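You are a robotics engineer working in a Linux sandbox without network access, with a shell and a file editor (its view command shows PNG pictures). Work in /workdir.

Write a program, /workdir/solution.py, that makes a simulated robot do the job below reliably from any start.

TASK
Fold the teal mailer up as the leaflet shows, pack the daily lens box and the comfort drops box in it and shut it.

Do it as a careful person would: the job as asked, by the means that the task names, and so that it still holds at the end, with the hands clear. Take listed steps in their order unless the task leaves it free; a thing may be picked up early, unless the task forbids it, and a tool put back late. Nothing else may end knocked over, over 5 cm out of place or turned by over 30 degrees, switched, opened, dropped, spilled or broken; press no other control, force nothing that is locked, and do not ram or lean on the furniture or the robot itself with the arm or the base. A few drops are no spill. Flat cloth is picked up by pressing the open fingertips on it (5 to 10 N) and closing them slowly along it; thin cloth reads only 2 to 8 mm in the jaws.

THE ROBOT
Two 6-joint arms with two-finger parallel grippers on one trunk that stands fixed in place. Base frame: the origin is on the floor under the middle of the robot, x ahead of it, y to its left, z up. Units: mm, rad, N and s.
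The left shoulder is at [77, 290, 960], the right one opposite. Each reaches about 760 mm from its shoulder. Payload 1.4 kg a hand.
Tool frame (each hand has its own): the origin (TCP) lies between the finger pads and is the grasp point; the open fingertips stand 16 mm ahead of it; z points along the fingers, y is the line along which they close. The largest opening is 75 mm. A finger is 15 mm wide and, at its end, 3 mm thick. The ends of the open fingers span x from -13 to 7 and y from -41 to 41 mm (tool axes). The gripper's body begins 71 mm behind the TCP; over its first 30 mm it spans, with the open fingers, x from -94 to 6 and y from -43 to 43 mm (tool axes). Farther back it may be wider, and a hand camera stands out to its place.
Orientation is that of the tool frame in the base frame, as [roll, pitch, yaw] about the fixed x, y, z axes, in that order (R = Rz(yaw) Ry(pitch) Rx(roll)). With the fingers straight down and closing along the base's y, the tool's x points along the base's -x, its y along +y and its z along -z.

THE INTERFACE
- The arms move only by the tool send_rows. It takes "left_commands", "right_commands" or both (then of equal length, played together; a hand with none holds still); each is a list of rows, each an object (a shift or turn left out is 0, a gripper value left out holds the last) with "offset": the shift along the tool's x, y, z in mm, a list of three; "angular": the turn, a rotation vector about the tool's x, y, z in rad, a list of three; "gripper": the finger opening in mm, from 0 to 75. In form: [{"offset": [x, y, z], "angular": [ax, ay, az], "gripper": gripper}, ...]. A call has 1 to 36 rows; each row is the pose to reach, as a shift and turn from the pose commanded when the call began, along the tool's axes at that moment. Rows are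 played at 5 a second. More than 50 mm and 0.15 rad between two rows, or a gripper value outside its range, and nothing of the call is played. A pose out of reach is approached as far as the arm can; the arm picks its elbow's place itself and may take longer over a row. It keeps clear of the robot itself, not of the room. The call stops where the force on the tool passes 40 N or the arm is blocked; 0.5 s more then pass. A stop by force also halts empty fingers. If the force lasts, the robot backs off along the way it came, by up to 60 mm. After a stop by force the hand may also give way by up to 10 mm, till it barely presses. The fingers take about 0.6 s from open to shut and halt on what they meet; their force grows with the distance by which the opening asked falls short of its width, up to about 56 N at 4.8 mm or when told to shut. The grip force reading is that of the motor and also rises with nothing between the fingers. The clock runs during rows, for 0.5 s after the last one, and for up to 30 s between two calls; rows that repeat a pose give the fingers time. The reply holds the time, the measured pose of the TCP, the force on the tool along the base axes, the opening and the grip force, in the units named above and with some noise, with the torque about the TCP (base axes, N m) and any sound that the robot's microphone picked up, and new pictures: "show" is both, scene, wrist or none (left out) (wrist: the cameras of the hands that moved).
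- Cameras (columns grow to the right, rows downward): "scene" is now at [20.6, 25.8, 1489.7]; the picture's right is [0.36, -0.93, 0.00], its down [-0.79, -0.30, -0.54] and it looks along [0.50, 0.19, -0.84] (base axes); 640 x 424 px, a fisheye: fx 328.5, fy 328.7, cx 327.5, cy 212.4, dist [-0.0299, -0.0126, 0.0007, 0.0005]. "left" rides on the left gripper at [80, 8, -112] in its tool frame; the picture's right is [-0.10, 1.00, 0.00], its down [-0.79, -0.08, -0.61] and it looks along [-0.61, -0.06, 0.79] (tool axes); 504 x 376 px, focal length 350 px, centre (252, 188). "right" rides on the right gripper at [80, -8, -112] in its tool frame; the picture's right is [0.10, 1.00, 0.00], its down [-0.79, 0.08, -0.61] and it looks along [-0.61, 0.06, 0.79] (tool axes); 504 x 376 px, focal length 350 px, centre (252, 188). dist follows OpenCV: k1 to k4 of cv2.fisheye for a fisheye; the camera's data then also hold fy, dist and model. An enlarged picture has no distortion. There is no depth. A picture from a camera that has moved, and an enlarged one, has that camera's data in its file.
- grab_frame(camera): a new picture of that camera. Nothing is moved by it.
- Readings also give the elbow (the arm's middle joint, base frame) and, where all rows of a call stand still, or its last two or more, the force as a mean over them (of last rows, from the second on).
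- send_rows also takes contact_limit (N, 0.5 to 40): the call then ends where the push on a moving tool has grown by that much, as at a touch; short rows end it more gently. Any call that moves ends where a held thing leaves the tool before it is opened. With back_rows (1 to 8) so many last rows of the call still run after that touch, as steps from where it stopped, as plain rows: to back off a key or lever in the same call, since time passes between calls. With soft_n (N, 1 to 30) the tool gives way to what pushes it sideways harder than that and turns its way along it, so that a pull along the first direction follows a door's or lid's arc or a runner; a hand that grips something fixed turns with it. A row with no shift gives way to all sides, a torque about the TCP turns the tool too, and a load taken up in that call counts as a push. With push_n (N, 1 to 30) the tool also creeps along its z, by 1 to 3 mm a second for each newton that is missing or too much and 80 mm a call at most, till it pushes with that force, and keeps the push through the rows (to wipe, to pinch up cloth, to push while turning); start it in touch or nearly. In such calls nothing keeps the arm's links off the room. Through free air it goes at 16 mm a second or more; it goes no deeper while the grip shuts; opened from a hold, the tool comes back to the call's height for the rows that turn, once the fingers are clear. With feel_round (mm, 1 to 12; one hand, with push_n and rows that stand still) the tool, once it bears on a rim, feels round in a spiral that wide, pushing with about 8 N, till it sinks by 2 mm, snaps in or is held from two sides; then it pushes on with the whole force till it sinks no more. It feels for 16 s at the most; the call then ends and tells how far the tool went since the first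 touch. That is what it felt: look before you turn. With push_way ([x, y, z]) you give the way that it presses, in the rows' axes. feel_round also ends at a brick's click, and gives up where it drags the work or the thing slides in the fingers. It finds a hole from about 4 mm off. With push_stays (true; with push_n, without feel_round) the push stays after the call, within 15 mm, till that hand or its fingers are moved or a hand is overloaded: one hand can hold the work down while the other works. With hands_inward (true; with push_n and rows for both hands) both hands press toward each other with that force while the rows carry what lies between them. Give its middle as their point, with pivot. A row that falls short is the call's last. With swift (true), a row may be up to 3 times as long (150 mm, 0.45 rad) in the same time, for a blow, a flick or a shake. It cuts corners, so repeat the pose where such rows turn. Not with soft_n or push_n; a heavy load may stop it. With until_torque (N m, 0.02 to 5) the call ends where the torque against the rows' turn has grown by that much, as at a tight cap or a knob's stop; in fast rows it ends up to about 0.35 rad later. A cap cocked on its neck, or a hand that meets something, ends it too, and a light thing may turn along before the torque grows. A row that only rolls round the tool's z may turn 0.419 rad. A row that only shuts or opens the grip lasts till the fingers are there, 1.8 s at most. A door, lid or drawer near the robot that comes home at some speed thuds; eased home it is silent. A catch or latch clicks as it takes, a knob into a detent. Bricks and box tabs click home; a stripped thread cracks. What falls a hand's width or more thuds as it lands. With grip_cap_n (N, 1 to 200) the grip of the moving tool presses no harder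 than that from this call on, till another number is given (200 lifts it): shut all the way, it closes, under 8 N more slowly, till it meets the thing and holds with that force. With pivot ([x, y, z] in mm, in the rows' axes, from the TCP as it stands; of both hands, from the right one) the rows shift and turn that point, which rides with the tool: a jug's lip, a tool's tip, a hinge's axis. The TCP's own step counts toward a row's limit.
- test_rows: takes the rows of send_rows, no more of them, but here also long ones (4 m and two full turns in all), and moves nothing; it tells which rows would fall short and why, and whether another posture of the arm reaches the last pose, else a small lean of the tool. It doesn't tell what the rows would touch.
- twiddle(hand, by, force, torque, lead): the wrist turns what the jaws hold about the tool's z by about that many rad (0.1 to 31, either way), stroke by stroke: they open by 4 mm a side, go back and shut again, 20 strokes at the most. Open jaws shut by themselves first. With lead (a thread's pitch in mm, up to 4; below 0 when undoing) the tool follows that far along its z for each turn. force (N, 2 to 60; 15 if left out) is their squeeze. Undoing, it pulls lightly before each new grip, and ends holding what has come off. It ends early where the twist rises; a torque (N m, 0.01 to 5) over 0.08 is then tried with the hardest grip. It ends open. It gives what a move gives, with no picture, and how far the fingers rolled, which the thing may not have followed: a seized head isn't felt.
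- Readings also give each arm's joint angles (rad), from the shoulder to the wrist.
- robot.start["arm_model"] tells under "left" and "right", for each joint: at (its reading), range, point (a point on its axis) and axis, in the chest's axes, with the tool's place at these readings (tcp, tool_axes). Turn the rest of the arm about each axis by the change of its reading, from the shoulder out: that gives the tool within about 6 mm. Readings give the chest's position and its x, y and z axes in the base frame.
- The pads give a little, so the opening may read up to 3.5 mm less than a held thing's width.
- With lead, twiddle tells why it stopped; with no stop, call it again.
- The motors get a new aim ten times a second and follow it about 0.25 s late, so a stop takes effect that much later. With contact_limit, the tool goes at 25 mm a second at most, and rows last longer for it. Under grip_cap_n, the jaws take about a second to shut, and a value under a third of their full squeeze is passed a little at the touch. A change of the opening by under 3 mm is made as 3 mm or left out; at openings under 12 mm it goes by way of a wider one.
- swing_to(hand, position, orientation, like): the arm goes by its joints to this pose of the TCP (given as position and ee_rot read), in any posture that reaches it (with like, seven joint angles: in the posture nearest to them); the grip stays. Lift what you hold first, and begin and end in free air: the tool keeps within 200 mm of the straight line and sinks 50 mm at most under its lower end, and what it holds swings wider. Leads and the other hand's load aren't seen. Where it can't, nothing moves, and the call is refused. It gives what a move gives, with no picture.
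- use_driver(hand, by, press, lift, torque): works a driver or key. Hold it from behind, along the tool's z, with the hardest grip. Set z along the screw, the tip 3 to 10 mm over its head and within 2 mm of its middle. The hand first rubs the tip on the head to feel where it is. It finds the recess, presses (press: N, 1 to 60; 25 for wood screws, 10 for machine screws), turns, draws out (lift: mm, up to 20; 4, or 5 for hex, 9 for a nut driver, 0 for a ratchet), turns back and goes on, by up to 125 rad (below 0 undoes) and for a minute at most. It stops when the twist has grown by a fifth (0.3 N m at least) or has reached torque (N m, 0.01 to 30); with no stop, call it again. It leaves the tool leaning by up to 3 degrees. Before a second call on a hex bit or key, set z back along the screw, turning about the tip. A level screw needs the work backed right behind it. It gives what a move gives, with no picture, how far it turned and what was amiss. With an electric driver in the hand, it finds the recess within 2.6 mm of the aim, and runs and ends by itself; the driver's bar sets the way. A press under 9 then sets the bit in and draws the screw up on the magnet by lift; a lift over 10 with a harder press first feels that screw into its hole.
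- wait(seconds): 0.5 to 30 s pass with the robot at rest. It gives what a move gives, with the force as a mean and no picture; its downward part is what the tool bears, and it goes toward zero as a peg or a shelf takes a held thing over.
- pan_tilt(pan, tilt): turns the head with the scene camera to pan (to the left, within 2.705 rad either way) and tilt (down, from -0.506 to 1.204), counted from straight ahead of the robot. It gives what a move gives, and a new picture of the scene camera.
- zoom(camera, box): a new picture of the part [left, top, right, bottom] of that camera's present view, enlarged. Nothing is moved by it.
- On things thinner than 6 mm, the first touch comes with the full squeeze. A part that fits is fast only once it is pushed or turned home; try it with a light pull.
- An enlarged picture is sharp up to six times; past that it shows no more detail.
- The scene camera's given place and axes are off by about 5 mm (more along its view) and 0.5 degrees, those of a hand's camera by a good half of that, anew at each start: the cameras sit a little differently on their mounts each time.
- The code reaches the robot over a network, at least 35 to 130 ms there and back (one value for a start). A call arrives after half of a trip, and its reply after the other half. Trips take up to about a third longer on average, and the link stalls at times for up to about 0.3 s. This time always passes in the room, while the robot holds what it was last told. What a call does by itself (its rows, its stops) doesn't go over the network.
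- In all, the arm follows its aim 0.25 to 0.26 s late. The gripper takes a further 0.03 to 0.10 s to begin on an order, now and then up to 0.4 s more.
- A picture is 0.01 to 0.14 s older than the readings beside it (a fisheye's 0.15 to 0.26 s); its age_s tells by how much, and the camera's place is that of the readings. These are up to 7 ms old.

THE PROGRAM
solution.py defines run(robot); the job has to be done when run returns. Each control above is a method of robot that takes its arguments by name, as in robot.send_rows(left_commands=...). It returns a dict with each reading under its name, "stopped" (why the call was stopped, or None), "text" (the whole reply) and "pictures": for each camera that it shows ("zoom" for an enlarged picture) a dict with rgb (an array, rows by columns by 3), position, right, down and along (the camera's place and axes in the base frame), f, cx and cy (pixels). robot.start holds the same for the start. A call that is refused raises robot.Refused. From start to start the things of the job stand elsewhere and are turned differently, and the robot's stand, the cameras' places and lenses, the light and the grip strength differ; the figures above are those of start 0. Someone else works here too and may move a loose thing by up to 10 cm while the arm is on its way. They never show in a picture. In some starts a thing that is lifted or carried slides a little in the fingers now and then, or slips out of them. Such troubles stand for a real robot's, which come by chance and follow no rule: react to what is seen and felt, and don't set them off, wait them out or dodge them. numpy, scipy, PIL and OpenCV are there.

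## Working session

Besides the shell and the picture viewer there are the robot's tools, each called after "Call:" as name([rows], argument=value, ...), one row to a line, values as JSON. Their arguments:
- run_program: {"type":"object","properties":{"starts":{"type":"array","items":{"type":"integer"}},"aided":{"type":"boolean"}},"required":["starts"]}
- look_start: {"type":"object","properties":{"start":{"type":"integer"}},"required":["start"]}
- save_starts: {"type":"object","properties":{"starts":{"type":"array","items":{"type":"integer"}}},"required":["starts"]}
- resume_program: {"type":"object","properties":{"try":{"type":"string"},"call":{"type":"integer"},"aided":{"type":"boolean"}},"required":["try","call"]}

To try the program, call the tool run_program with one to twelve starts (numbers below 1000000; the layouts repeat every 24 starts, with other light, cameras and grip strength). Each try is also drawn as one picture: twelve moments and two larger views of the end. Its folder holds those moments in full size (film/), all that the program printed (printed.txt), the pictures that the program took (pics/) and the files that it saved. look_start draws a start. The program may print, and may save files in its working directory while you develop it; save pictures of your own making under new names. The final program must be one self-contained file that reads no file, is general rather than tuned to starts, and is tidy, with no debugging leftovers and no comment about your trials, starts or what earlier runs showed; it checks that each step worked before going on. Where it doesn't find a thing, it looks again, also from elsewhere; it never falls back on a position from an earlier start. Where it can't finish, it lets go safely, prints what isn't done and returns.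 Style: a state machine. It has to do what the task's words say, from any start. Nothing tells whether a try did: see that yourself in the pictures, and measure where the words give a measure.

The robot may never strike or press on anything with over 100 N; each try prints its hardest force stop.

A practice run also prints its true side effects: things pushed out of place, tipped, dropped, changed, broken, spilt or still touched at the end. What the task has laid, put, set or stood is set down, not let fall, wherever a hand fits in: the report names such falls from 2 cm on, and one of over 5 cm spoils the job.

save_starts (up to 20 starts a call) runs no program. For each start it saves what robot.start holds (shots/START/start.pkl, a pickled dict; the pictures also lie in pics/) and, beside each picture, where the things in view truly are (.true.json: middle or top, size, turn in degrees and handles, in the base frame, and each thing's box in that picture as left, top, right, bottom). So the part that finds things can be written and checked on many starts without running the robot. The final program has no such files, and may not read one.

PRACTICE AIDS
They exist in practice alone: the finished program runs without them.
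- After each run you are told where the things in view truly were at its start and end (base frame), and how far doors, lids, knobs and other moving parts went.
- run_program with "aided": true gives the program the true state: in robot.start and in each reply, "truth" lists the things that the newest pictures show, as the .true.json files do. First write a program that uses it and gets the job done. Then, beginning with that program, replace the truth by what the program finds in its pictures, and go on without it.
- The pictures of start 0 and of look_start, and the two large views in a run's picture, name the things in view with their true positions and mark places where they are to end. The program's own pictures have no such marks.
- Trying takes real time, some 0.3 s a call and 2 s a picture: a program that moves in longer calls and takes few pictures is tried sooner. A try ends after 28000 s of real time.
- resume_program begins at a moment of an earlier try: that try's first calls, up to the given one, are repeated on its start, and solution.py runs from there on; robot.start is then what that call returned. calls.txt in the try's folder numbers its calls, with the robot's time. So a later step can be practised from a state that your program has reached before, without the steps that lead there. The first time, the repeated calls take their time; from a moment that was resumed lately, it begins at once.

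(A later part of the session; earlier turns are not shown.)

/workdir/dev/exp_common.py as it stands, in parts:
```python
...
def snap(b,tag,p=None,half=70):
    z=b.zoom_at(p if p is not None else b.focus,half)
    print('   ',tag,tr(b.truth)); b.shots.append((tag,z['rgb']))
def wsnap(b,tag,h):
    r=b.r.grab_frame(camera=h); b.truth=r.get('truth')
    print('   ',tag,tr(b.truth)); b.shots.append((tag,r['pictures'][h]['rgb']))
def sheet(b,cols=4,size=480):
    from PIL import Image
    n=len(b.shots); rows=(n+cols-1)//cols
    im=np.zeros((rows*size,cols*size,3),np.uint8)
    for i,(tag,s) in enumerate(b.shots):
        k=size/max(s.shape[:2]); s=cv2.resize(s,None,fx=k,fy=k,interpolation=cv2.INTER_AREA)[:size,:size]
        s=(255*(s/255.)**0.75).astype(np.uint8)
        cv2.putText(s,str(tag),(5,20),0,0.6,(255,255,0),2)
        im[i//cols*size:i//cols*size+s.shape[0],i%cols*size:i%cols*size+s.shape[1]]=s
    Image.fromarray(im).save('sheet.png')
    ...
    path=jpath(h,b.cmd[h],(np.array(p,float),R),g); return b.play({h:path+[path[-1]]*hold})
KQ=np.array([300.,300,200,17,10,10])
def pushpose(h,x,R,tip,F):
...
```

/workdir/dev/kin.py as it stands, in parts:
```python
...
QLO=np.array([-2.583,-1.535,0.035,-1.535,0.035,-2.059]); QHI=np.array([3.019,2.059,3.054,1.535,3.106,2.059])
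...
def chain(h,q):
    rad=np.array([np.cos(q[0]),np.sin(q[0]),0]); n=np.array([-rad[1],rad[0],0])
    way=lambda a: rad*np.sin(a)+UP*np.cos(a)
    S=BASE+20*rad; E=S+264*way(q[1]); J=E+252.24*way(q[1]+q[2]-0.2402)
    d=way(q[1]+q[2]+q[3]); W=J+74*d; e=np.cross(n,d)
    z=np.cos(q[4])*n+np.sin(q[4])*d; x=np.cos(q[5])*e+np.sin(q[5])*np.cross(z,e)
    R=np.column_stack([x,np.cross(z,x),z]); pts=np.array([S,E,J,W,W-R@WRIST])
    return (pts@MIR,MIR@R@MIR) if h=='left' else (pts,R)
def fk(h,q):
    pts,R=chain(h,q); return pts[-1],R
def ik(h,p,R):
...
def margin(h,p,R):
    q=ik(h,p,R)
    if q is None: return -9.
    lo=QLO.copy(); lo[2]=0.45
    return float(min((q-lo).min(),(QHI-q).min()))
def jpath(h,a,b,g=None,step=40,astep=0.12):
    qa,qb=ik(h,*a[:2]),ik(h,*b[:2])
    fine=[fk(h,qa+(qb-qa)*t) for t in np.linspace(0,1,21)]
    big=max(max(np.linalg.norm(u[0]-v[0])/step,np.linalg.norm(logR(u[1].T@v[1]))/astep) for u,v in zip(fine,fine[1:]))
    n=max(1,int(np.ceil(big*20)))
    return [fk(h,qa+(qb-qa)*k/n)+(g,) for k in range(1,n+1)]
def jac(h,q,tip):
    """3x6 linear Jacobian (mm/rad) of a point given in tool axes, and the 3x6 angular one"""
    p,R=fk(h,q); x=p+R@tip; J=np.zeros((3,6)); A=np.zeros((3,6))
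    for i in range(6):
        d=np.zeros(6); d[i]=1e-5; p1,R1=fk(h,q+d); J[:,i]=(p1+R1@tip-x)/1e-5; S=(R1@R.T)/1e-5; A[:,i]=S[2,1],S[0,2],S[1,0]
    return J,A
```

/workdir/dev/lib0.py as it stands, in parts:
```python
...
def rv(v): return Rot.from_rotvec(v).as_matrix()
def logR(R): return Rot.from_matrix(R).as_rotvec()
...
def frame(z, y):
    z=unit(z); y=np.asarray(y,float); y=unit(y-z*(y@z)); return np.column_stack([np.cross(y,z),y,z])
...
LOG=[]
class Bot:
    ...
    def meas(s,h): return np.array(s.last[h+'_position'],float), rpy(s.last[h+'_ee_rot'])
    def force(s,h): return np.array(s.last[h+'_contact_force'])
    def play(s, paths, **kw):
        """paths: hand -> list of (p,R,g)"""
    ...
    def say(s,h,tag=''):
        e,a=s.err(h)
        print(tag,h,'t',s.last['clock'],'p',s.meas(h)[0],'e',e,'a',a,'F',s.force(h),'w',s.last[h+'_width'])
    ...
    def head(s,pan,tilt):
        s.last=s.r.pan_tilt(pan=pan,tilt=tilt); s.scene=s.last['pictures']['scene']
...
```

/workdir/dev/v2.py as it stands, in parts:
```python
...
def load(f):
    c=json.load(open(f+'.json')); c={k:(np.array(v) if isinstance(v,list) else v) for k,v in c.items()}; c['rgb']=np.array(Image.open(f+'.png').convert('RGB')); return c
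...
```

```bash
cd /workdir; cat > dev/vis0.py <<'EOF'
TH=3.0
def arc(cu,cv,r,a0,a1,n=6): return [(cu+r*np.cos(a),cv+r*np.sin(a)) for a in np.radians(np.linspace(a0,a1,n))]
def flat_outline():
    half=[arc(-116,0,11,0,90)+[(-116,85)], [(-114.5,85),(-113,110),(-98,134),(-60,134),(-56.5,130)],
          [(-54.5,136),(-54.5,151)],[(-51,151),(-47.5,217.5),(-38,217.5)],[(-16,217.5),(16,217.5)],[(38,217.5),(47.5,217.5),(51,151)],[(54.5,151),(54.5,136)],
          [(56.5,130),(60,134),(98,134),(113,110),(114.5,92)],
          [(120,88),(123,97),(129,106),(140,116),(161,130),(194,130),(212,77)],[(219.5,72)]+arc(255.5,52,20,90,0)+[(275.5,0)]]
    for u0,u1 in ((17,39),(-39,-17)): half.append([(u0,79),(u1,79),(u1,83.5),(u0,83.5),(u0,79)])
    P=[];N=[];ID=[];k=0
    for line in half:
        for a,c in zip(line,line[1:]):
            a,c=np.array(a,float),np.array(c,float); L=np.linalg.norm(c-a); d=(c-a)/L; n=max(1,int(L/4))
            for t in (np.arange(n)+0.5)/n:
                x=a+(c-a)*t
                for s in (1,-1): P.append([x[0],s*x[1],TH]); N.append([-d[1],s*d[0],0]); ID.append(k)
            k+=1
    return np.array(P),np.array(N),np.array(ID)
def tealness(rgb):
    f=rgb.astype(np.float32); return np.minimum(f[...,1],f[...,2]+12)-f[...,0]
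def cam_of(pic): return np.array(pic['position'],float), Rot.from_matrix(np.column_stack([pic['right'],pic['down'],pic['along']])).as_matrix()
def proj(pic,c,R,P):
    d=(P-c)@R; z=np.maximum(d[...,2],1)
    return np.stack([pic['cx']+pic['f']*d[...,0]/z,pic['cy']+pic['f']*d[...,1]/z],-1)
def fit_flat(pic,o,M,mask=None,debug=False,ranges=(30,20,12,6,4,3)):
    P0,N0,ID=flat_outline(); P=o+P0@M.T; N=N0@M.T
    c0,R0=cam_of(pic); x=np.zeros(6); t=cv2.GaussianBlur(tealness(pic['rgb']),(0,0),0.7); H,Wd=t.shape
    lvl=np.percentile(t,90)
    pose=lambda x:(c0+x[:3],rv(x[3:]/200)@R0)
    for rng in ranges:
        c,R=pose(x); uv=proj(pic,c,R,P); tv=proj(pic,c,R,P+np.cross(N,M[:,2]))-uv; n=np.stack([tv[:,1],-tv[:,0]],1); n/=np.linalg.norm(n,axis=1)[:,None]+1e-9
        n*=np.sign(((proj(pic,c,R,P+N)-uv)*n).sum(1))[:,None]
        s=np.arange(-rng-1,rng+1.1,0.5); q=(uv[:,None]+s[None,:,None]*n[:,None]).astype(np.float32)
        prof=cv2.remap(t,q[...,0],q[...,1],cv2.INTER_LINEAR,borderMode=cv2.BORDER_REPLICATE)
        g=prof[:,:-4]-prof[:,4:]; sg=s[2:-2]
        if mask is not None: g=g*(cv2.remap(mask,q[...,0],q[...,1],cv2.INTER_NEAREST)[:,2:-2]==0)
        k=np.clip(np.argmax(g*(1-0.3*np.abs(sg)/rng),1),1,len(sg)-2); i=np.arange(len(k)); a,m,d=g[i,k-1],g[i,k],g[i,k+1]
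        off=sg[k]+0.5*np.clip(0.5*(a-d)/np.minimum(a-2*m+d,-1e-3),-1,1)
        ok=(m>0.2*lvl)&(uv[:,0]>2)&(uv[:,0]<Wd-3)&(uv[:,1]>2)&(uv[:,1]<H-3)&((P-c)@R[:,2]>20)
        tgt=uv+off[:,None]*n
        for it in range(4):
            res=lambda x:((proj(pic,*pose(x),P[ok])-tgt[ok])*n[ok]).sum(1)
            r=res(x); J=np.stack([(res(x+1e-3*e)-r)/1e-3 for e in np.eye(6)],1); sc=max(0.6,rng/5); w=1/(1+(r/sc)**2)/sc**2
            pr=np.eye(6)/10**2; Hs=J.T@(w[:,None]*J)+pr; x=x-np.linalg.solve(Hs,J.T@(w*r)+pr@x)
    r=res(x); c,R=pose(x)
    mmpx=np.abs(((proj(pic,c,R,P+N)-proj(pic,c,R,P))*n).sum(1))[ok]
    return dict(c=c,R=R,x=x,n=int((np.abs(r)<1.5).sum()),rms=float(np.median(np.abs(r))) if len(r) else 9,uv=proj(pic,c,R,P),ok=ok,r=r,ID=ID[ok],rmm=-r/mmpx,cov=np.linalg.inv(Hs),tgt=tgt[ok])
def finger_mask(pic):
    f=pic['rgb'].astype(np.float32); dark=((f.max(2)<110)&(tealness(pic['rgb'])<15)).astype(np.uint8)
    dark=cv2.morphologyEx(dark,cv2.MORPH_OPEN,np.ones((5,5),np.uint8)); return cv2.dilate(dark,np.ones((9,9),np.uint8))
EOF
cat > dev/t4.py <<'EOF'
for f in ('lib0','kin','vis0'): exec(open(f'dev/{f}.py').read())
from PIL import Image
out=pickle.load(open('runs/009_start0/cal.pkl','rb')); ims=[]; seg={}
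for i,d in enumerate(out):
    pic=d['pic']; f=fit_flat(pic,d['o'],d['Mf'],finger_mask(pic)); c0,R0=cam_of(pic); p,R=d['meas']
    dR=f['R']@R0.T; tip=p+R@[1.5,0,16]; tt=f['c']+dR@(tip-c0); d['fit']=f
    print(i,d['h'][0],d['tag'],f['n'],'%.2f'%f['rms'],'dtip',tt-tip,'rot',np.degrees(logR(dR)),'sd',np.sqrt(np.diag(f['cov']))[:3].max().round(1), 'tipz %.1f'%(tt[2]-740))
    if f['n']>80:
        for k,r in zip(f['ID'],f['rmm']): seg.setdefault(k,[]).append(r)
    im=cv2.resize(pic['rgb'],None,fx=1,fy=1)
    for u in f['uv']: cv2.circle(im,(int(np.clip(u[0],-9,999)),int(np.clip(u[1],-9,999))),1,(255,0,0),-1)
    ims.append(im)
print({int(k):round(float(np.median(v)),1) for k,v in sorted(seg.items())})
pickle.dump(out,open('dev/cal0.pkl','wb'))
Image.fromarray(np.vstack([np.hstack(ims[i:i+4]) for i in (0,4,20)])).save('pics/g.png')
EOF
python3 dev/t4.py
```

```text
0 r free 160 0.23 dtip [ 4.9 -3.8  2.9] rot [ 1.7 -0.7 -1.3] sd 0.7 tipz 88.0
1 r free 113 0.18 dtip [ 4.9 -1.1 -2.9] rot [ 1.3 -1.5 -1.9] sd 0.8 tipz 107.5
2 r free 45 0.17 dtip [ 4.1 -2.9 -5.8] rot [-0.7 -1.2 -2.1] sd 6.1 tipz 99.3
3 r free 163 0.15 dtip [ 0.4  4.7 -2.6] rot [ 1.8 -0.1 -1.7] sd 0.3 tipz 95.0
4 r free 170 0.17 dtip [ 4.3 -1.   4. ] rot [ 1.9 -0.5 -1. ] sd 0.7 tipz 113.8
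5 r free 177 0.20 dtip [ 3.2 -1.   6.1] rot [ 1.8 -0.  -1.1] sd 0.4 tipz 76.9
6 r free 168 0.21 dtip [ 1.5  5.2 -3.1] rot [ 2.2 -0.6 -1.1] sd 0.3 tipz 72.7
7 r free 196 0.23 dtip [-0.7  4.4  3.5] rot [ 1.9  0.2 -0.6] sd 0.3 tipz 70.7
8 r free 153 0.14 dtip [2.1 2.7 4. ] rot [ 1.6 -0.  -1.1] sd 1.0 tipz 82.9
9 r free 164 0.22 dtip [0.4 1.4 3.7] rot [ 2.3  0.4 -0.3] sd 0.7 tipz 115.4
10 r free 143 0.15 dtip [-6.2  2.5 -3. ] rot [ 1.6  0.6 -1.2] sd 0.6 tipz 62.5
11 r free 120 0.14 dtip [ 3.3 -3.9 -0.4] rot [ 1.2  0.1 -1.3] sd 0.7 tipz 111.1
12 r free 134 0.22 dtip [6.4 3.8 0.6] rot [ 1.  -0.1 -1.5] sd 0.6 tipz 82.1
13 r free 182 0.26 dtip [-3.9  3.2 -0.1] rot [ 1.1  0.4 -1.8] sd 0.3 tipz 70.3
14 r free 158 0.24 dtip [-0.   4.8  0. ] rot [ 2.3 -0.3 -0.5] sd 0.4 tipz 91.7
15 r free 167 0.15 dtip [-5.6  4.2  1.4] rot [ 0.9  0.7 -1.1] sd 0.7 tipz 86.2
16 r free 148 0.22 dtip [ 3.8 -1.6  4. ] rot [ 1.8 -0.2 -0.9] sd 0.4 tipz 75.5
17 r free 138 0.17 dtip [3.1 0.9 5.6] rot [ 2.1 -0.3 -0.5] sd 1.0 tipz 67.9
18 r free 67 0.25 dtip [-5.4 -1.8 -7.3] rot [ 3.5  0.1 -1.4] sd 1.3 tipz 70.1
19 r free 150 0.22 dtip [-4.9 -0.1 -3.6] rot [ 1.3  0.5 -0.7] sd 0.5 tipz 57.9
20 r free 170 0.16 dtip [-5.4  4.  -1. ] rot [ 1.6  0.4 -1. ] sd 0.5 tipz 112.2
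21 r free 119 0.14 dtip [-6.5 -0.7 -2.9] rot [ 0.9  1.2 -0.9] sd 1.0 tipz 110.0
22 r free 120 0.16 dtip [5.5 4.3 0.2] rot [ 1.2 -0.5 -1.7] sd 0.2 tipz 17.5
23 r touch 75 0.21 dtip [5.8 3.  0.2] rot [ 1.2 -0.5 -1.8] sd 0.9 tipz 2.5
24 r press 90 0.23 dtip [5.4 4.5 1.1] rot [ 1.7 -0.5 -1.9] sd 0.2 tipz 1.4
25 r press 83 0.25 dtip [5.3 6.3 2. ] rot [ 1.8 -0.6 -1.7] sd 0.2 tipz 1.5
26 r press 81 0.23 dtip [4.  6.9 2.3] rot [ 1.8 -0.2 -1.5] sd 0.6 tipz 2.1
27 r press 88 0.22 dtip [10.7  5.5  2.8] rot [ 2.  -1.4 -2.1] sd 0.2 tipz 1.7
28 r press 77 0.23 dtip [6.3 2.9 1.5] rot [ 1.3 -0.6 -1.8] sd 0.9 tipz 1.9
29 r press 80 0.19 dtip [6.3 7.8 2.6] rot [ 2.  -0.6 -1.5] sd 0.6 tipz 1.9
30 r press 91 0.28 dtip [5.2 5.2 1.4] rot [ 1.6 -0.5 -1.7] sd 0.2 tipz 1.7
31 r free 111 0.19 dtip [-2.4  4.7 -4.6] rot [ 2.2  0.1 -0.8] sd 0.7 tipz 11.1
32 r touch 109 0.19 dtip [-5.8  4.5 -4.1] rot [ 2.   0.1 -1.2] sd 0.5 tipz 1.1
33 r press 113 0.20 dtip [-3.   3.4 -3.3] rot [ 1.8 -0.2 -1.2] sd 0.8 tipz 0.1
34 r press 112 0.20 dtip [-1.   4.3 -1.3] rot [ 2.  -0.9 -1.3] sd 0.8 tipz -0.1
35 r press 112 0.17 dtip [-3.   4.4 -2.5] rot [ 1.8 -0.4 -1.1] sd 0.7 tipz -0.1
36 r press 113 0.19 dtip [ 3.1  4.7 -0.1] rot [ 2.2 -1.2 -1.5] sd 0.8 tipz -0.2
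37 r press 111 0.18 dtip [-0.5 -1.  -2.5] rot [ 1.5 -0.5 -1.3] sd 0.7 tipz -0.1
38 r press 113 0.20 dtip [ 0.6  5.2 -1.4] rot [ 2.4 -0.9 -0.6] sd 0.7 tipz 0.2
39 r press 113 0.21 dtip [-1.2  1.2 -3.6] rot [ 1.9 -0.2 -0.8] sd 0.8 tipz 0.1
40 l free 119 0.17 dtip [-1.7  1.4  0.1] rot [ 0.4 -0.4  2.7] sd 0.8 tipz 65.4
41 l free 140 0.12 dtip [-1.1 -2.7 -3.9] rot [ 1.5 -1.5  2.4] sd 0.8 tipz 83.6
42 l free 216 0.17 dtip [-0.6 -2.1  0.8] rot [-0.3 -1.6  3.1] sd 0.3 tipz 85.3
43 l free 116 0.30 dtip [-3.9 -2.3  0.7] rot [-0.2 -2.1  2.5] sd 0.4 tipz 90.5
44 l free 138 0.23 dtip [-0.4 -3.2 -5.9] rot [ 2.1 -1.4  2.4] sd 0.5 tipz 94.0
45 l free 145 0.33 dtip [-1.6 -4.  -0.9] rot [ 0.5 -2.4  2.7] sd 0.5 tipz 87.5
46 l free 95 0.24 dtip [ 0.3 -0.5 -3.4] rot [ 1.9 -1.5  2.1] sd 0.6 tipz 47.2
47 l free 106 0.23 dtip [-1.4 -2.4  0.2] rot [-0.2 -2.4  2.6] sd 0.9 tipz 89.4
{0: 0.3, 1: 0.3, 2: 0.3, 3: 0.2, 4: 0.3, 5: 0.0, 6: -0.5, 7: -0.2, 8: 0.0, 9: -0.4, 10: 0.4, 11: 0.1, 12: 0.2, 13: 0.1, 14: 0.1, 15: 0.0, 16: 0.2, 17: -0.4, 18: 0.1, 19: -0.6, 20: -1.4, 21: -1.2, 22: -1.9, 23: -1.7, 24: -0.7, 25: 0.2, 26: 0.2, 27: -0.1, 28: -0.5, 29: -1.0, 30: -0.8, 31: -0.6, 32: -0.3, 33: 0.0, 34: -0.1, 35: -0.1, 36: -0.1, 37: -0.4, 38: 0.0, 39: -0.1, 40: -0.0, 41: -0.3}
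```

View /workdir/pics/g.png

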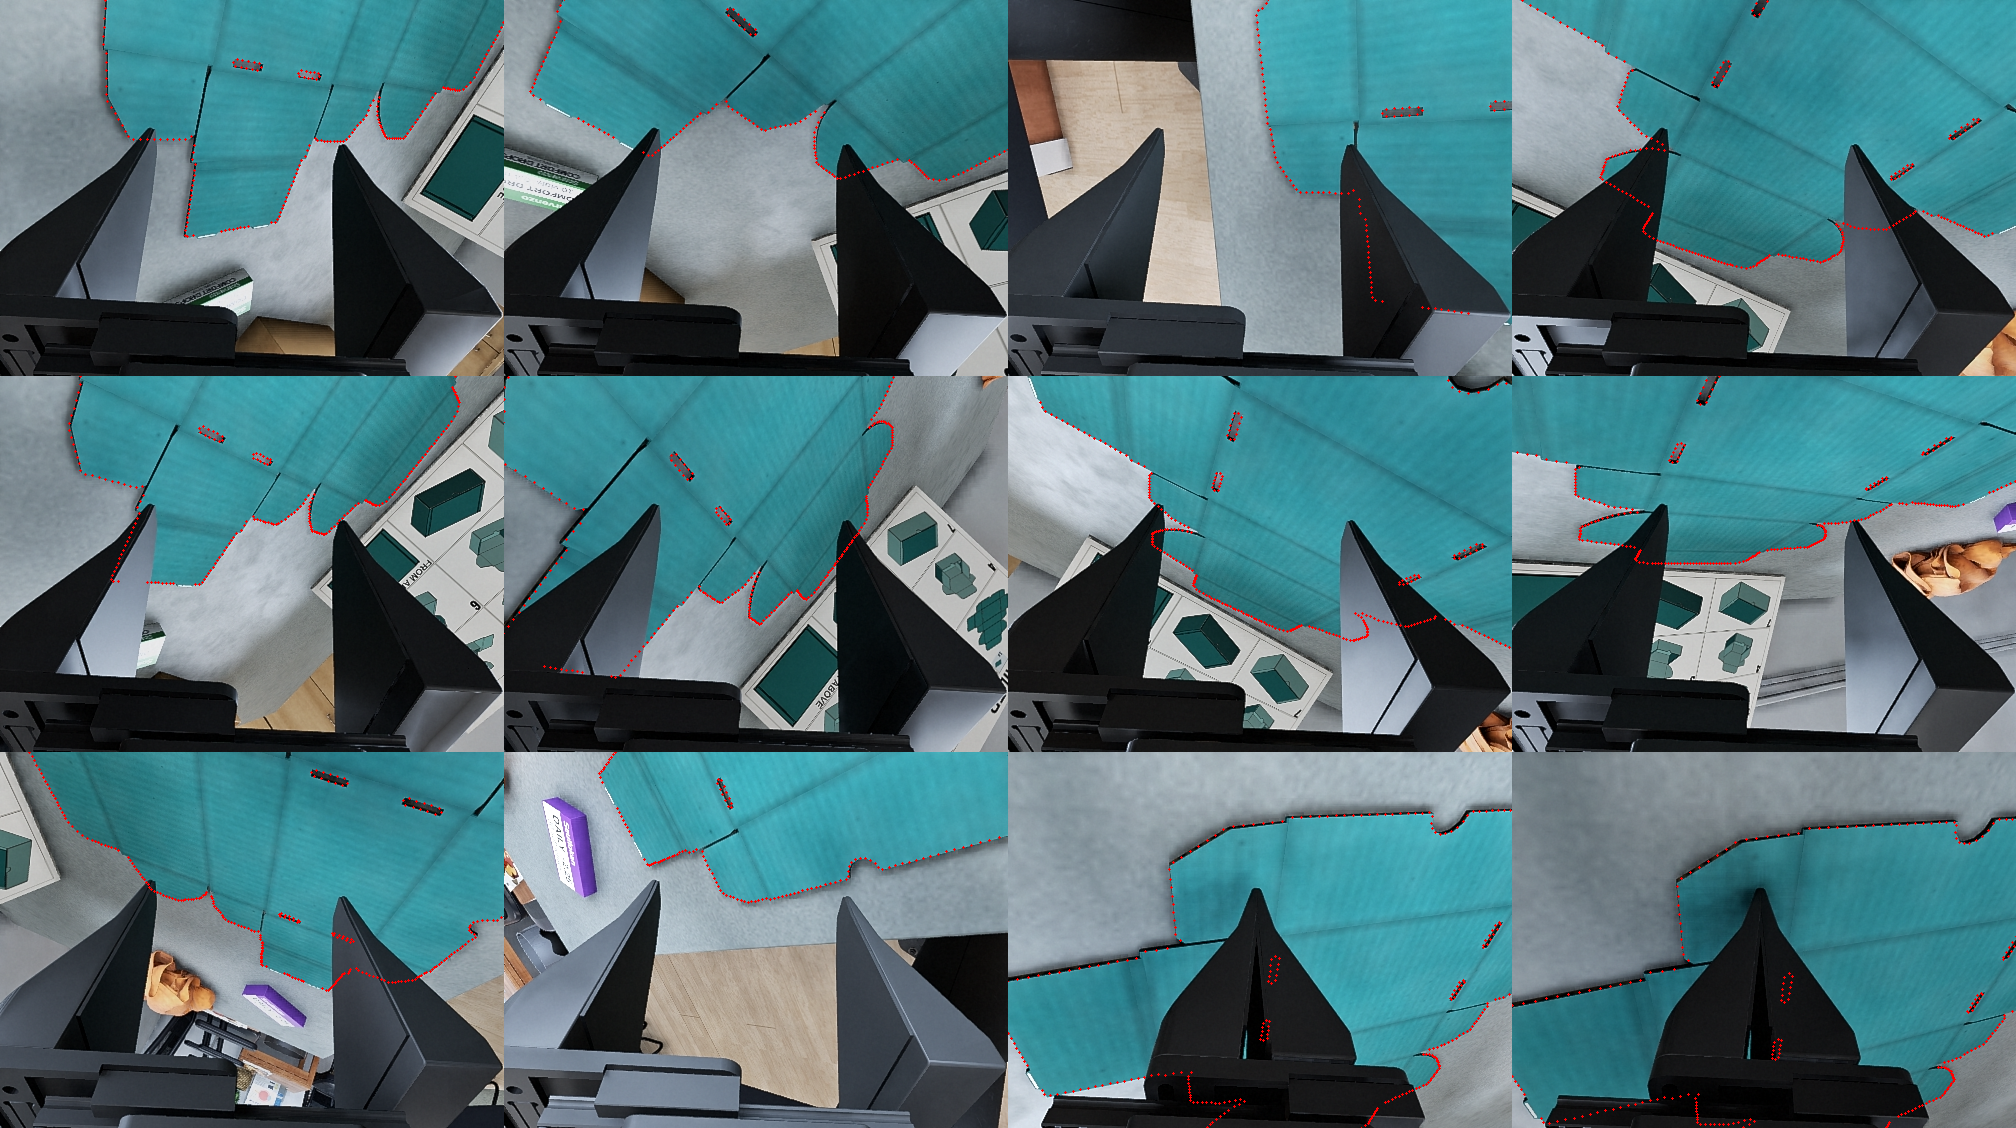

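```bash
cd /workdir; cat > dev/t5.py <<'EOF'
for f in ('lib0','kin','vis0'): exec(open(f'dev/{f}.py').read())
from scipy.optimize import least_squares
np.set_printoptions(precision=1)
out=pickle.load(open('dev/cal0.pkl','rb'))
D=[d for d in out if d['h']=='right' and d['tag']=='free' and d['fit']['n']>100 and d is not out[31]]
def gravt(h,q):
    pts,R=chain(h,q); tau=np.zeros(6)
    # point masses: upper arm, forearm, wrist, hand
    def U(q):
        pts,R=chain(h,q); return 9.81e-3*(1.4*(pts[0][2]+pts[1][2])/2+1.0*(pts[1][2]+pts[2][2])/2+0.47*pts[2][2]+0.4*pts[3][2]+0.6*(pts[4]+R@[-40,0,-90])[2])
    return np.array([(U(q+1e-5*e)-U(q))/1e-5 for e in np.eye(6)])
for d in D:
    d['qm']=ik(d['h'],*d['meas']); d['qc']=ik(d['h'],*d['cmd']); d['g']=gravt(d['h'],d['qm'])
    c0,R0=cam_of(d['pic']); p,R=d['meas']; d['mount']=(R.T@(c0-p),R.T@R0)
def model(x,d,use):
    dq=x[:6]/1000+use[0]*x[6:12]*d['g']/1000+use[1]*x[12:18]*np.tanh((d['qm']-d['qc'])/0.003)/1000+use[2]*x[27:33]*np.tanh(d['g']/0.05)/1000+use[3]*x[33:39]*(d['qm']-d['qc'])/10
    p,R=fk(d['h'],d['qm']+dq); c=p+R@(d['mount'][0]+x[18:21]); Rc=R@rv(x[21:24]/1000)@d['mount'][1]
    Rz=rv([0,0,x[26]/1000]); c=d['o']+Rz@(c-d['o'])+[x[24],x[25],0]; Rc=Rz@Rc
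    f=d['fit']; tipc=d['mount'][1].T@(np.array([1.5,0,16])-d['mount'][0])
    return np.r_[c+Rc@tipc-f['c']-f['R']@tipc,200*logR(Rc@f['R'].T)]
pri=np.r_[[30]*6,[10]*6,[10]*6,[3]*3,[6]*3,0.5,0.5,8,[10]*6,[10]*6]
for use in ([0,0,0,0],[1,0,0,0],[1,1,0,0],[1,0,1,0],[1,0,0,1],[1,1,1,1]):
    r=least_squares(lambda x:np.r_[np.concatenate([model(x,d,use) for d in D]),0.5*x/pri],np.zeros(39))
    e=np.array([model(r.x,d,use) for d in D]); x=r.x
    print(use,'rms',np.sqrt((e**2).mean(0)).round(2)); print('  off',x[:6],'grav',x[6:12],'fric',x[12:18],'mount',x[18:24],x[24:27],'play',x[27:33],'lin',x[33:])
print(np.array([d['g'] for d in D]).round(2).T)
EOF
python3 dev/t5.py
```

```text
[0, 0, 0, 0] rms [1.  0.8 0.8 0.6 0.7 0.6]
  off [ -5.9  -4.9  14.  -22.6 -14.8  28. ] grav [-0. -0. -0. -0.  0.  0.] fric [ 0.  0. -0.  0. -0.  0.] mount [-3.5  2.3  1.4 -7.1 -2.8  0.1] [-1.5 -0.9  2.4] play [0. 0. 0. 0. 0. 0.] lin [0. 0. 0. 0. 0. 0.]
[1, 0, 0, 0] rms [0.8 0.8 0.7 0.6 0.6 0.6]
  off [ -5.7 -10.8   4.8 -24.7 -13.9  28.9] grav [ 0.  -0.5 -2.1 -9.1  5.1 -0.6] fric [ 0.  0. -0. -0.  0. -0.] mount [-3.5  2.2  1.8 -7.1 -3.1  0. ] [-1.6 -1.   2.9] play [0. 0. 0. 0. 0. 0.] lin [0. 0. 0. 0. 0. 0.]
[1, 1, 0, 0] rms [0.8 0.8 0.7 0.6 0.6 0.5]
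  off [ -5.7 -11.1   4.7 -24.9 -13.8  28.9] grav [ 0.  -0.6 -2.  -9.2  5.3 -0.2] fric [ 0.8  0.6  0.2 -0.   0.2  0.8] mount [-3.5  2.2  1.7 -7.1 -3.1  0. ] [-1.6 -1.   3. ] play [0. 0. 0. 0. 0. 0.] lin [0. 0. 0. 0. 0. 0.]
[1, 0, 1, 0] rms [0.7 0.8 0.7 0.6 0.6 0.6]
  off [ -5.4  -8.4   5.1 -27.  -13.4  29.5] grav [ 0.  -0.4 -1.8 -4.7  3.   0. ] fric [ 0. -0. -0. -0. -0.  0.] mount [-3.5  2.1  1.7 -7.1 -2.9  0.1] [-1.6 -1.   3.4] play [-0.   0.9 -0.6 -4.1  0.6  0.3] lin [0. 0. 0. 0. 0. 0.]
[1, 0, 0, 1] rms [0.8 0.8 0.7 0.6 0.6 0.5]
  off [ -5.6 -10.8   5.5 -25.5 -13.6  29.1] grav [-0.  -0.6 -1.9 -9.6  6.2 -0. ] fric [-0. -0. -0. -0. -0.  0.] mount [-3.5  2.2  1.6 -7.2 -3.1 -0. ] [-1.6 -1.   3.1] play [-0.  0. -0. -0.  0.  0.] lin [2.2 1.  1.4 0.5 0.3 0.9]
[1, 1, 1, 1] rms [0.7 0.8 0.6 0.6 0.6 0.5]
  off [ -5.3  -7.9   7.6 -28.9 -13.   29.9] grav [-0.  -0.5 -1.2 -4.   6.6  0.1] fric [ 2.  -0.2 -1.4 -2.1 -1.1 -1.3] mount [-3.5  2.2  1.4 -7.2 -2.9  0.1] [-1.6 -1.   3.6] play [-0.   0.9 -0.9 -5.   0.5  1.8] lin [-2.1  1.4  4.   2.6  1.5  2.4]
[[  0.    0.    0.    0.    0.    0.    0.    0.    0.    0.    0.    0.    0.    0.    0.    0.    0.    0.    0.    0.    0. ]
 [ -4.8 -10.7  -9.7  -4.7  -7.   -8.2  -7.   -8.6  -8.1  -8.   -6.9 -10.6  -9.1  -7.7  -9.   -6.6  -8.9  -5.3  -8.6  -5.2  -8.7]
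 [ -4.   -5.   -4.9  -4.5  -3.6  -4.4  -4.2  -4.3  -4.8  -4.3  -4.2  -4.2  -4.5  -4.7  -4.6  -3.5  -4.2  -3.1  -4.9  -4.4  -3.7]
 [ -0.6  -0.1  -0.2  -0.7  -0.6  -0.3  -0.7  -0.4  -0.7  -0.6  -0.5   0.2  -0.1  -0.7  -0.2  -0.6  -0.7  -0.8  -0.5  -0.6  -0. ]
 [ -0.    0.1   0.   -0.   -0.2   0.2  -0.1  -0.2  -0.1  -0.   -0.2  -0.3  -0.1   0.1  -0.2  -0.2  -0.2   0.   -0.1  -0.1  -0.1]
 [  0.    0.   -0.    0.    0.   -0.    0.    0.    0.   -0.    0.    0.   -0.   -0.   -0.    0.    0.   -0.   -0.   -0.    0. ]]
```

```bash
cd /workdir
cat > dev/t6.py <<'EOF'
exec(open('dev/t5.py').read().split("for use in")[0].replace("d['h']=='right' and ","").replace(">100",">90"))
def allres(x):
    r=[]
    for d in D:
        k=0 if d['h']=='right' else 12; y=np.zeros(39); y[:6]=x[k:k+6]; y[18:24]=x[k+6:k+12]; y[24:27]=x[24:27]; y[6:12]=[0,-0.6,-2,-8,-5,0]
        r.append(model(y,d,[1,0,0,0]))
    return np.r_[np.concatenate(r),0.5*x/np.r_[np.tile(np.r_[[30]*6,[3]*3,[6]*3],2),0.5,0.5,8]]
r=least_squares(allres,np.zeros(27)); print(r.x.round(1).tolist(), np.sqrt((r.fun[:-27].reshape(-1,6)**2).mean(0)))
EOF
python3 dev/t6.py
```

```text
[-8.1, -13.0, 6.0, -23.8, -14.4, 30.2, -3.5, 2.2, 2.3, -6.9, -3.1, 0.4, 14.7, -6.8, 2.9, -30.1, 40.4, 42.7, 0.7, 0.1, -0.7, -3.7, -3.6, -1.8, -2.3, -0.1, 7.2] [0.8 0.8 0.7 0.8 0.6 0.5]
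```

```bash
cd /workdir; cat > dev/core.py <<'EOF'
KQ=np.array([300.,300,300,14,10,10]); SAG=np.array([0,-0.6,-2,-8,-5,0])/1000
def gravt(h,q):
    def E(q):
        pts,R=chain(h,q); return 9.81e-3*(0.7*pts[0][2]+1.2*pts[1][2]+0.97*pts[2][2]+0.4*pts[3][2]+0.6*(pts[4]+R@[-40,0,-90])[2])
    return np.array([(E(q+1e-5*e)-E(q))/1e-5 for e in np.eye(6)])
CAL={'right':(np.array([-8.1,-13.0,6.0,-23.8,-14.4,30.2])/1000,np.array([-3.5,2.2,2.3]),np.array([-6.9,-3.1,0.4])/1000),
     'left':(np.array([14.7,-6.8,2.9,-30.1,40.4,42.7])/1000,np.array([0.7,0.1,-0.7]),np.array([-3.7,-3.6,-1.8])/1000)}
class Rig(Bot):
    def __init__(s,robot):
        Bot.__init__(s,robot); s.shots=[]; s.aim={h:s.true(h) for h in s.cmd}; s.trim={h:np.zeros(6) for h in s.cmd}
    def dq(s,h,q): return CAL[h][0]+SAG*gravt(h,q)
    def true(s,h):
        q=ik(h,*s.meas(h)); return fk(h,q+s.dq(h,q))
    def tip(s,h,tip):
        p,R=s.true(h); return p+R@tip
    def nominal(s,h,p,R,F=None,tip=None):
        q=ik(h,p,R)
        assert q is not None and (q>QLO).all() and (q<QHI).all(),(h,p,q)
        d=-s.dq(h,q)+s.trim[h]
        if F is not None: d=d+jac(h,q,tip)[0].T@F/1000/KQ
        return fk(h,q+d)
    def run(s,paths,step=40,hold=0,**kw):
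        """paths: hand -> list of (p,R,g[,F,tip]) true poses, one row each (split where too long)"""
        n=max(len(p) for p in paths.values()); rows={h:[] for h in paths}; prev={h:s.cmd[h] for h in paths}
        for i in range(n):
            seg={}
            for h,path in paths.items():
                w=path[min(i,len(path)-1)]; seg[h]=(s.nominal(h,w[0],w[1],*w[3:]),w[2])
            m=max(len(s.line(prev[h],seg[h][0],None,step)) for h in paths)
            for h in paths:
                (p0,R0),((p1,R1),g)=prev[h],seg[h]; w=logR(R0.T@R1)
                rows[h]+=[(p0+(p1-p0)*k/m,R0@rv(w*k/m),g) for k in range(1,m+1)]; prev[h]=(p1,R1)
        ok=s.play({h:r+[r[-1]]*hold for h,r in rows.items()},**kw)
        for h,path in paths.items(): s.aim[h]=path[-1][:2] if ok else s.true(h)
        return ok
    def to(s,h,x,R,tip,g=None,F=None,**kw):
        return s.run({h:[(x-R@tip,R,g)+(() if F is None else (np.asarray(F,float),tip))]},**kw)
    def swing(s,h,x,R,tip,g=None,**kw):
        s.trim[h]=np.zeros(6); return s.run({h:jpath(h,s.aim[h],(x-R@tip,R),g)},step=49,**kw)
    def settle(s,h,n=2,tol=0.7):
        p,R=s.aim[h]
        for i in range(n):
            pt,Rt=s.true(h)
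            if np.linalg.norm(pt+Rt@TIP-p-R@TIP)<tol: break
            s.trim[h]=np.clip(s.trim[h]+ik(h,p,R)-ik(h,pt,Rt),-0.03,0.03); s.run({h:[(p,R,None)]},hold=1)
TIP=np.array([1.5,0,16])
O0=np.array([463.3,-57.9,740]); M0=rv([0,0,np.radians(3.59)])
def run(robot):
    b=Rig(robot)
    try: work(b)
    finally:
        if b.shots: sheet(b)
        pickle.dump(LOG,open('log.pkl','wb'))
def best(h,x,tip,cands): return max(cands,key=lambda R:margin(h,x-R@tip,R))
def rad(d): return np.radians(d)
EOF
python3 - <<'EOF'
s=open('/workdir/dev/exp_common.py').read()
s=s[:s.index('KQ=np.array')]
s=s.replace("""    n=len(b.shots); rows=(n+cols-1)//cols
    im=np.zeros((rows*size,cols*size,3),np.uint8)""","""    n=len(b.shots); rows=(n+cols-1)//cols; hh=size*3//4
    im=np.zeros((rows*hh,cols*size,3),np.uint8)""").replace("[:size,:size]","; o=max(0,(s.shape[0]-hh)//2); s=s[o:o+hh,:size]").replace("i//cols*size:i//cols*size+s.shape[0]","i//cols*hh:i//cols*hh+s.shape[0]").replace("size=480","size=400")
open('/workdir/dev/exp_common.py','w').write(s)
EOF
cat > dev/mk.sh <<'EOF'
#!/bin/bash
cd /workdir; cat dev/lib0.py dev/kin.py dev/exp_common.py dev/core.py dev/$1.py > solution.py; python3 -m py_compile solution.py
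EOF
cat > dev/e5.py <<'EOF'
def work(b):
    o,M=O0,M0; W=lambda u,v,z: o+M@np.array([u,v,z]); U,V=M[:,0],M[:,1]
    b.head(-0.1,1.1); b.focus=W(-60,0,10)
    Rl=frame(-V*0.7-UP,U+0*V); Rl=best('left',W(0,60,3),TIP,[frame(-V*0.7-UP,V)])
    b.swing('left',W(-25,60,30),Rl,TIP,0); b.to('left',W(-25,60,3),Rl,TIP,step=10); b.to('left',W(-25,60,3),Rl,TIP,F=-UP*12,step=10,hold=1); b.say('left')
    h='right'; t=rad(7); R=frame(U*np.sin(t)-UP*np.cos(t),-U); tip=np.array([1.5,20,16])
    T=lambda: M.T@(b.tip(h,tip)-o)
    b.swing(h,W(-121,-60,20),R,tip,40); b.to(h,W(-121,-60,5),R,tip,step=10); b.settle(h); print('above',T())
    b.to(h,W(-121,-60,0),R,tip,F=-UP*3,hold=1); print('down',T(),b.force(h)); wsnap(b,'down',h)
    for F in ([2,0,-3],[5,0,-3],[7,0,-2]):
        b.to(h,W(-116,-60,0),R,tip,F=M@F,step=3,hold=1); print(F,T(),b.force(h))
    wsnap(b,'pushed',h)
    for th in (3,8,20,35,50,70,90):
        a=np.radians(th); x=np.array([-54,-60,1.5])+62*np.array([-np.cos(a),0,np.sin(a)])-[0,0,1]; F=6*np.array([np.cos(a),0,-np.sin(a)])+1*np.array([np.sin(a),0,np.cos(a)])
        b.to(h,W(*x),R,tip,F=M@F,step=5); print(th,T(),x,b.force(h))
        wsnap(b,'lift%d'%th,h)
    b.to(h,b.tip(h,tip)-U*50+UP*30,R,tip); wsnap(b,'free',h); snap(b,'free')
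EOF
dev/mk.sh e5
```

```text
(no output)
```

Call:
run_program(starts=[0], aided=true)

```text
start 0: the program ran to its end; ended at 30 s after 31 calls; force stops 0; side effects: order mailer is still touched; picture: runs/010_start0/film.png
truly, at the start (base frame, mm): teal mailer middle [461.0, -58.0, 741.0], turned -86.0 degrees; daily lens box middle [450.0, 282.0, 750.0], turned 140.0 degrees; teal mailer inside top [465.0, -57.0, 743.0], turned -86.0 degrees; comfort drops box middle [468.0, -362.0, 749.0], turned -164.0 degrees; teal mailer left front ear middle [370.0, 45.0, 741.0], turned to -0.0 degrees (shut 90.0, open 0.0); teal mailer left inner wall middle [448.0, 131.0, 741.0], turned to 0.0 degrees (shut 90.0, open 0.0); teal mailer left wall top middle [450.0, 97.0, 741.0], turned to 0.0 degrees (shut 90.0, open 0.0); teal mailer left outer wall middle [453.0, 62.0, 741.0], turned to -0.0 degrees (shut 90.0, open 0.0); teal mailer front wall middle [376.0, -63.0, 741.0], turned to 0.0 degrees (shut 90.0, open 0.0); teal mailer left back ear middle [537.0, 56.0, 741.0], turned to 0.0 degrees (shut 90.0, open 0.0); mailing box middle [617.0, -518.0, 770.0], turned 155.0 degrees; teal mailer back wall middle [546.0, -52.0, 741.0], turned to -0.0 degrees (shut 90.0, open 0.0); teal mailer right front ear middle [384.0, -172.0, 741.0], turned to -0.0 degrees (shut 90.0, open 0.0); teal mailer left lid wing middle [623.0, 53.0, 741.0], turned to 0.0 degrees (shut 90.0, open 0.0); teal mailer right inner wall middle [473.0, -246.0, 741.0], turned to 0.0 degrees (shut 90.0, open 0.0); teal mailer right outer wall middle [469.0, -177.0, 741.0], turned to -0.0 degrees (shut 90.0, open 0.0)
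truly, at the end (base frame, mm): teal mailer middle [470.0, -52.0, 741.0], turned -80.0 degrees; daily lens box middle [450.0, 282.0, 750.0], turned 140.0 degrees; teal mailer inside top [474.0, -52.0, 743.0], turned -80.0 degrees; comfort drops box middle [468.0, -362.0, 749.0], turned -164.0 degrees; teal mailer left outer wall middle [450.0, 66.0, 742.0], turned to 0.0 degrees (shut 90.0, open 0.0); teal mailer left front ear middle [369.0, 41.0, 742.0], turned to 0.0 degrees (shut 90.0, open 0.0); teal mailer left wall top middle [445.0, 100.0, 742.0], turned to -0.0 degrees (shut 90.0, open 0.0); teal mailer front wall middle [386.0, -66.0, 742.0], turned to 1.2 degrees (shut 90.0, open 0.0); teal mailer left back ear middle [535.0, 69.0, 742.0], turned to 0.0 degrees (shut 90.0, open 0.0); teal mailer right front ear middle [405.0, -174.0, 742.0], turned to 0.0 degrees (shut 90.0, open 0.0); teal mailer left inner wall middle [439.0, 134.0, 742.0], turned to -0.0 degrees (shut 90.0, open 0.0); teal mailer back wall middle [555.0, -38.0, 742.0], turned to 0.0 degrees (shut 90.0, open 0.0); teal mailer right outer wall middle [490.0, -171.0, 742.0], turned to 0.0 degrees (shut 90.0, open 0.0); teal mailer right wall top middle [496.0, -205.0, 742.0], turned to 0.0 degrees (shut 90.0, open 0.0); teal mailer left lid wing middle [621.0, 75.0, 742.0], turned to 0.0 degrees (shut 90.0, open 0.0); teal mailer right inner wall middle [502.0, -239.0, 742.0], turned to 0.0 degrees (shut 90.0, open 0.0)
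truly, parts that move: teal mailer left front ear turns from 90 (shut) to 0 (open) degrees: -0 at the start, -0 to -0 on the way, 0 at the end; teal mailer left inner wall turns from 90 (shut) to 0 (open) degrees: 0 at the start, 0 to 0 on the way, -0 at the end; teal mailer left wall top turns from 90 (shut) to 0 (open) degrees: 0 at the start, 0 to 0 on the way, -0 at the end; teal mailer left outer wall turns from 90 (shut) to 0 (open) degrees: -0 at the start, -0 to -0 on the way, 0 at the end; teal mailer front wall turns from 90 (shut) to 0 (open) degrees: 0 at the start, 0 to 1.2 on the way, 1.2 at the end; teal mailer left back ear turns from 90 (shut) to 0 (open) degrees: 0 at the start, 0 to 0 on the way, 0 at the end; teal mailer back wall turns from 90 (shut) to 0 (open) degrees: -0 at the start, -0 to -0 on the way, 0 at the end; teal mailer right front ear turns from 90 (shut) to 0 (open) degrees: -0 at the start, -0 to -0 on the way, 0 at the end
 left t 6.6 p [435.   17.1 755.7] e [  2.1 -17.   18.3] a [-6.5  0.9 -0.1] F [-2.3  0.4 13. ] w 0.0
above [-118.6  -59.5    4.3]
down [-120.4  -60.7    0.7] [-1.6  0.7  7.5]
    down M[461.0, -58.0, 741.0] y-86.0 t0
[2, 0, -3] [-119.1  -61.1    1. ] [-4.7  2.2  7.5]
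[5, 0, -3] [-118.   -61.5    0.7] [-7.   2.7  8.8]
[7, 0, -2] [-102.4  -64.4    1.9] [-2.   1.4  5.7]
    pushed M[468.0, -54.0, 741.0] y-82.0 t0
3 [-100.2  -63.9    3.3] [-115.9  -60.     3.7] [-3.6 -1.4 -1.3]
    lift3 M[469.0, -53.0, 741.0] y-81.0 t0 F=1
8 [-87.8 -57.9   9.5] [-115.4  -60.     9.1] [ 0.4 -0.3 -2.2]
    lift8 M[470.0, -52.0, 741.0] y-80.0 t0 F=1
20 [-81.6 -56.1  22.7] [-112.3  -60.    21.7] [-0.7 -0.2 -2.1]
    lift20 M[470.0, -52.0, 741.0] y-80.0 t0 F=1
35 [-75.5 -57.4  35.2] [-104.8  -60.    36.1] [ 0.   0.7 -2.2]
    lift35 M[470.0, -52.0, 741.0] y-80.0 t0 F=1
50 [-69.9 -58.   47. ] [-93.9 -60.   48. ] [-0.2 -0.6 -1.2]
    lift50 M[470.0, -52.0, 741.0] y-80.0 t0 F=1
70 [-58.9 -57.5  58.5] [-75.2 -60.   58.8] [-3.6 -2.1  0.9]
    lift70 M[470.0, -52.0, 741.0] y-80.0 t0 F=1
90 [-47.8 -58.   59.6] [-54.  -60.   62.5] [-5.  -2.2  0.5]
    lift90 M[470.0, -52.0, 741.0] y-80.0 t0 F=1
    free M[470.0, -52.0, 741.0] y-80.0 t0 F=1
    free M[470.0, -52.0, 741.0] y-80.0 t0 F=1
```

```bash
cd /workdir; cat > dev/e5.py <<'EOF'
def work(b):
    o,M=O0,M0; W=lambda u,v,z: o+M@np.array([u,v,z]); U,V=M[:,0],M[:,1]
    b.head(-0.1,1.1); b.focus=W(-60,0,10); v=-22
    Rl=frame(-V*0.9-0.2*U-UP,-U+0*V); Rl=best('left',W(30,v,3),TIP,[frame(-V*0.9-0.2*U-UP,s*U) for s in (1,)])
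    b.swing('left',W(30,v,30),Rl,TIP,0); b.to('left',W(30,v,3),Rl,TIP,step=10); b.to('left',W(30,v,3),Rl,TIP,F=-UP*14,step=10,hold=1); b.say('left'); print(M.T@(b.tip('left',TIP)-o))
    h='right'; t=rad(7); R=frame(U*np.sin(t)-UP*np.cos(t),-U); tip=np.array([1.5,20,16])
    T=lambda: M.T@(b.tip(h,tip)-o)
    b.swing(h,W(-121,v,20),R,tip,40); b.to(h,W(-121,v,5),R,tip,step=10); b.settle(h); print('above',T())
    b.to(h,W(-121,v,0),R,tip,F=-UP*1,hold=1); print('down',T(),b.force(h))
    for F in ([4,0,-1],[6,0,-1]):
        b.to(h,W(-116,v,0),R,tip,F=M@F,step=3,hold=1); print(F,T(),b.force(h))
    wsnap(b,'pushed',h)
    for th in (3,8,20,35,50,70,90):
        a=np.radians(th); x=np.array([-54,v,1.5])+62*np.array([-np.cos(a),0,np.sin(a)])-[0,0,1]; F=6*np.array([np.cos(a),0,-np.sin(a)])+1*np.array([np.sin(a),0,np.cos(a)])
        b.to(h,W(*x),R,tip,F=M@F,step=5); print(th,T(),x,b.force(h))
        wsnap(b,'lift%d'%th,h)
    b.to(h,b.tip(h,tip)-U*50+UP*30,R,tip); wsnap(b,'free',h); snap(b,'free')
EOF
dev/mk.sh e5
```

```text
(no output)
```

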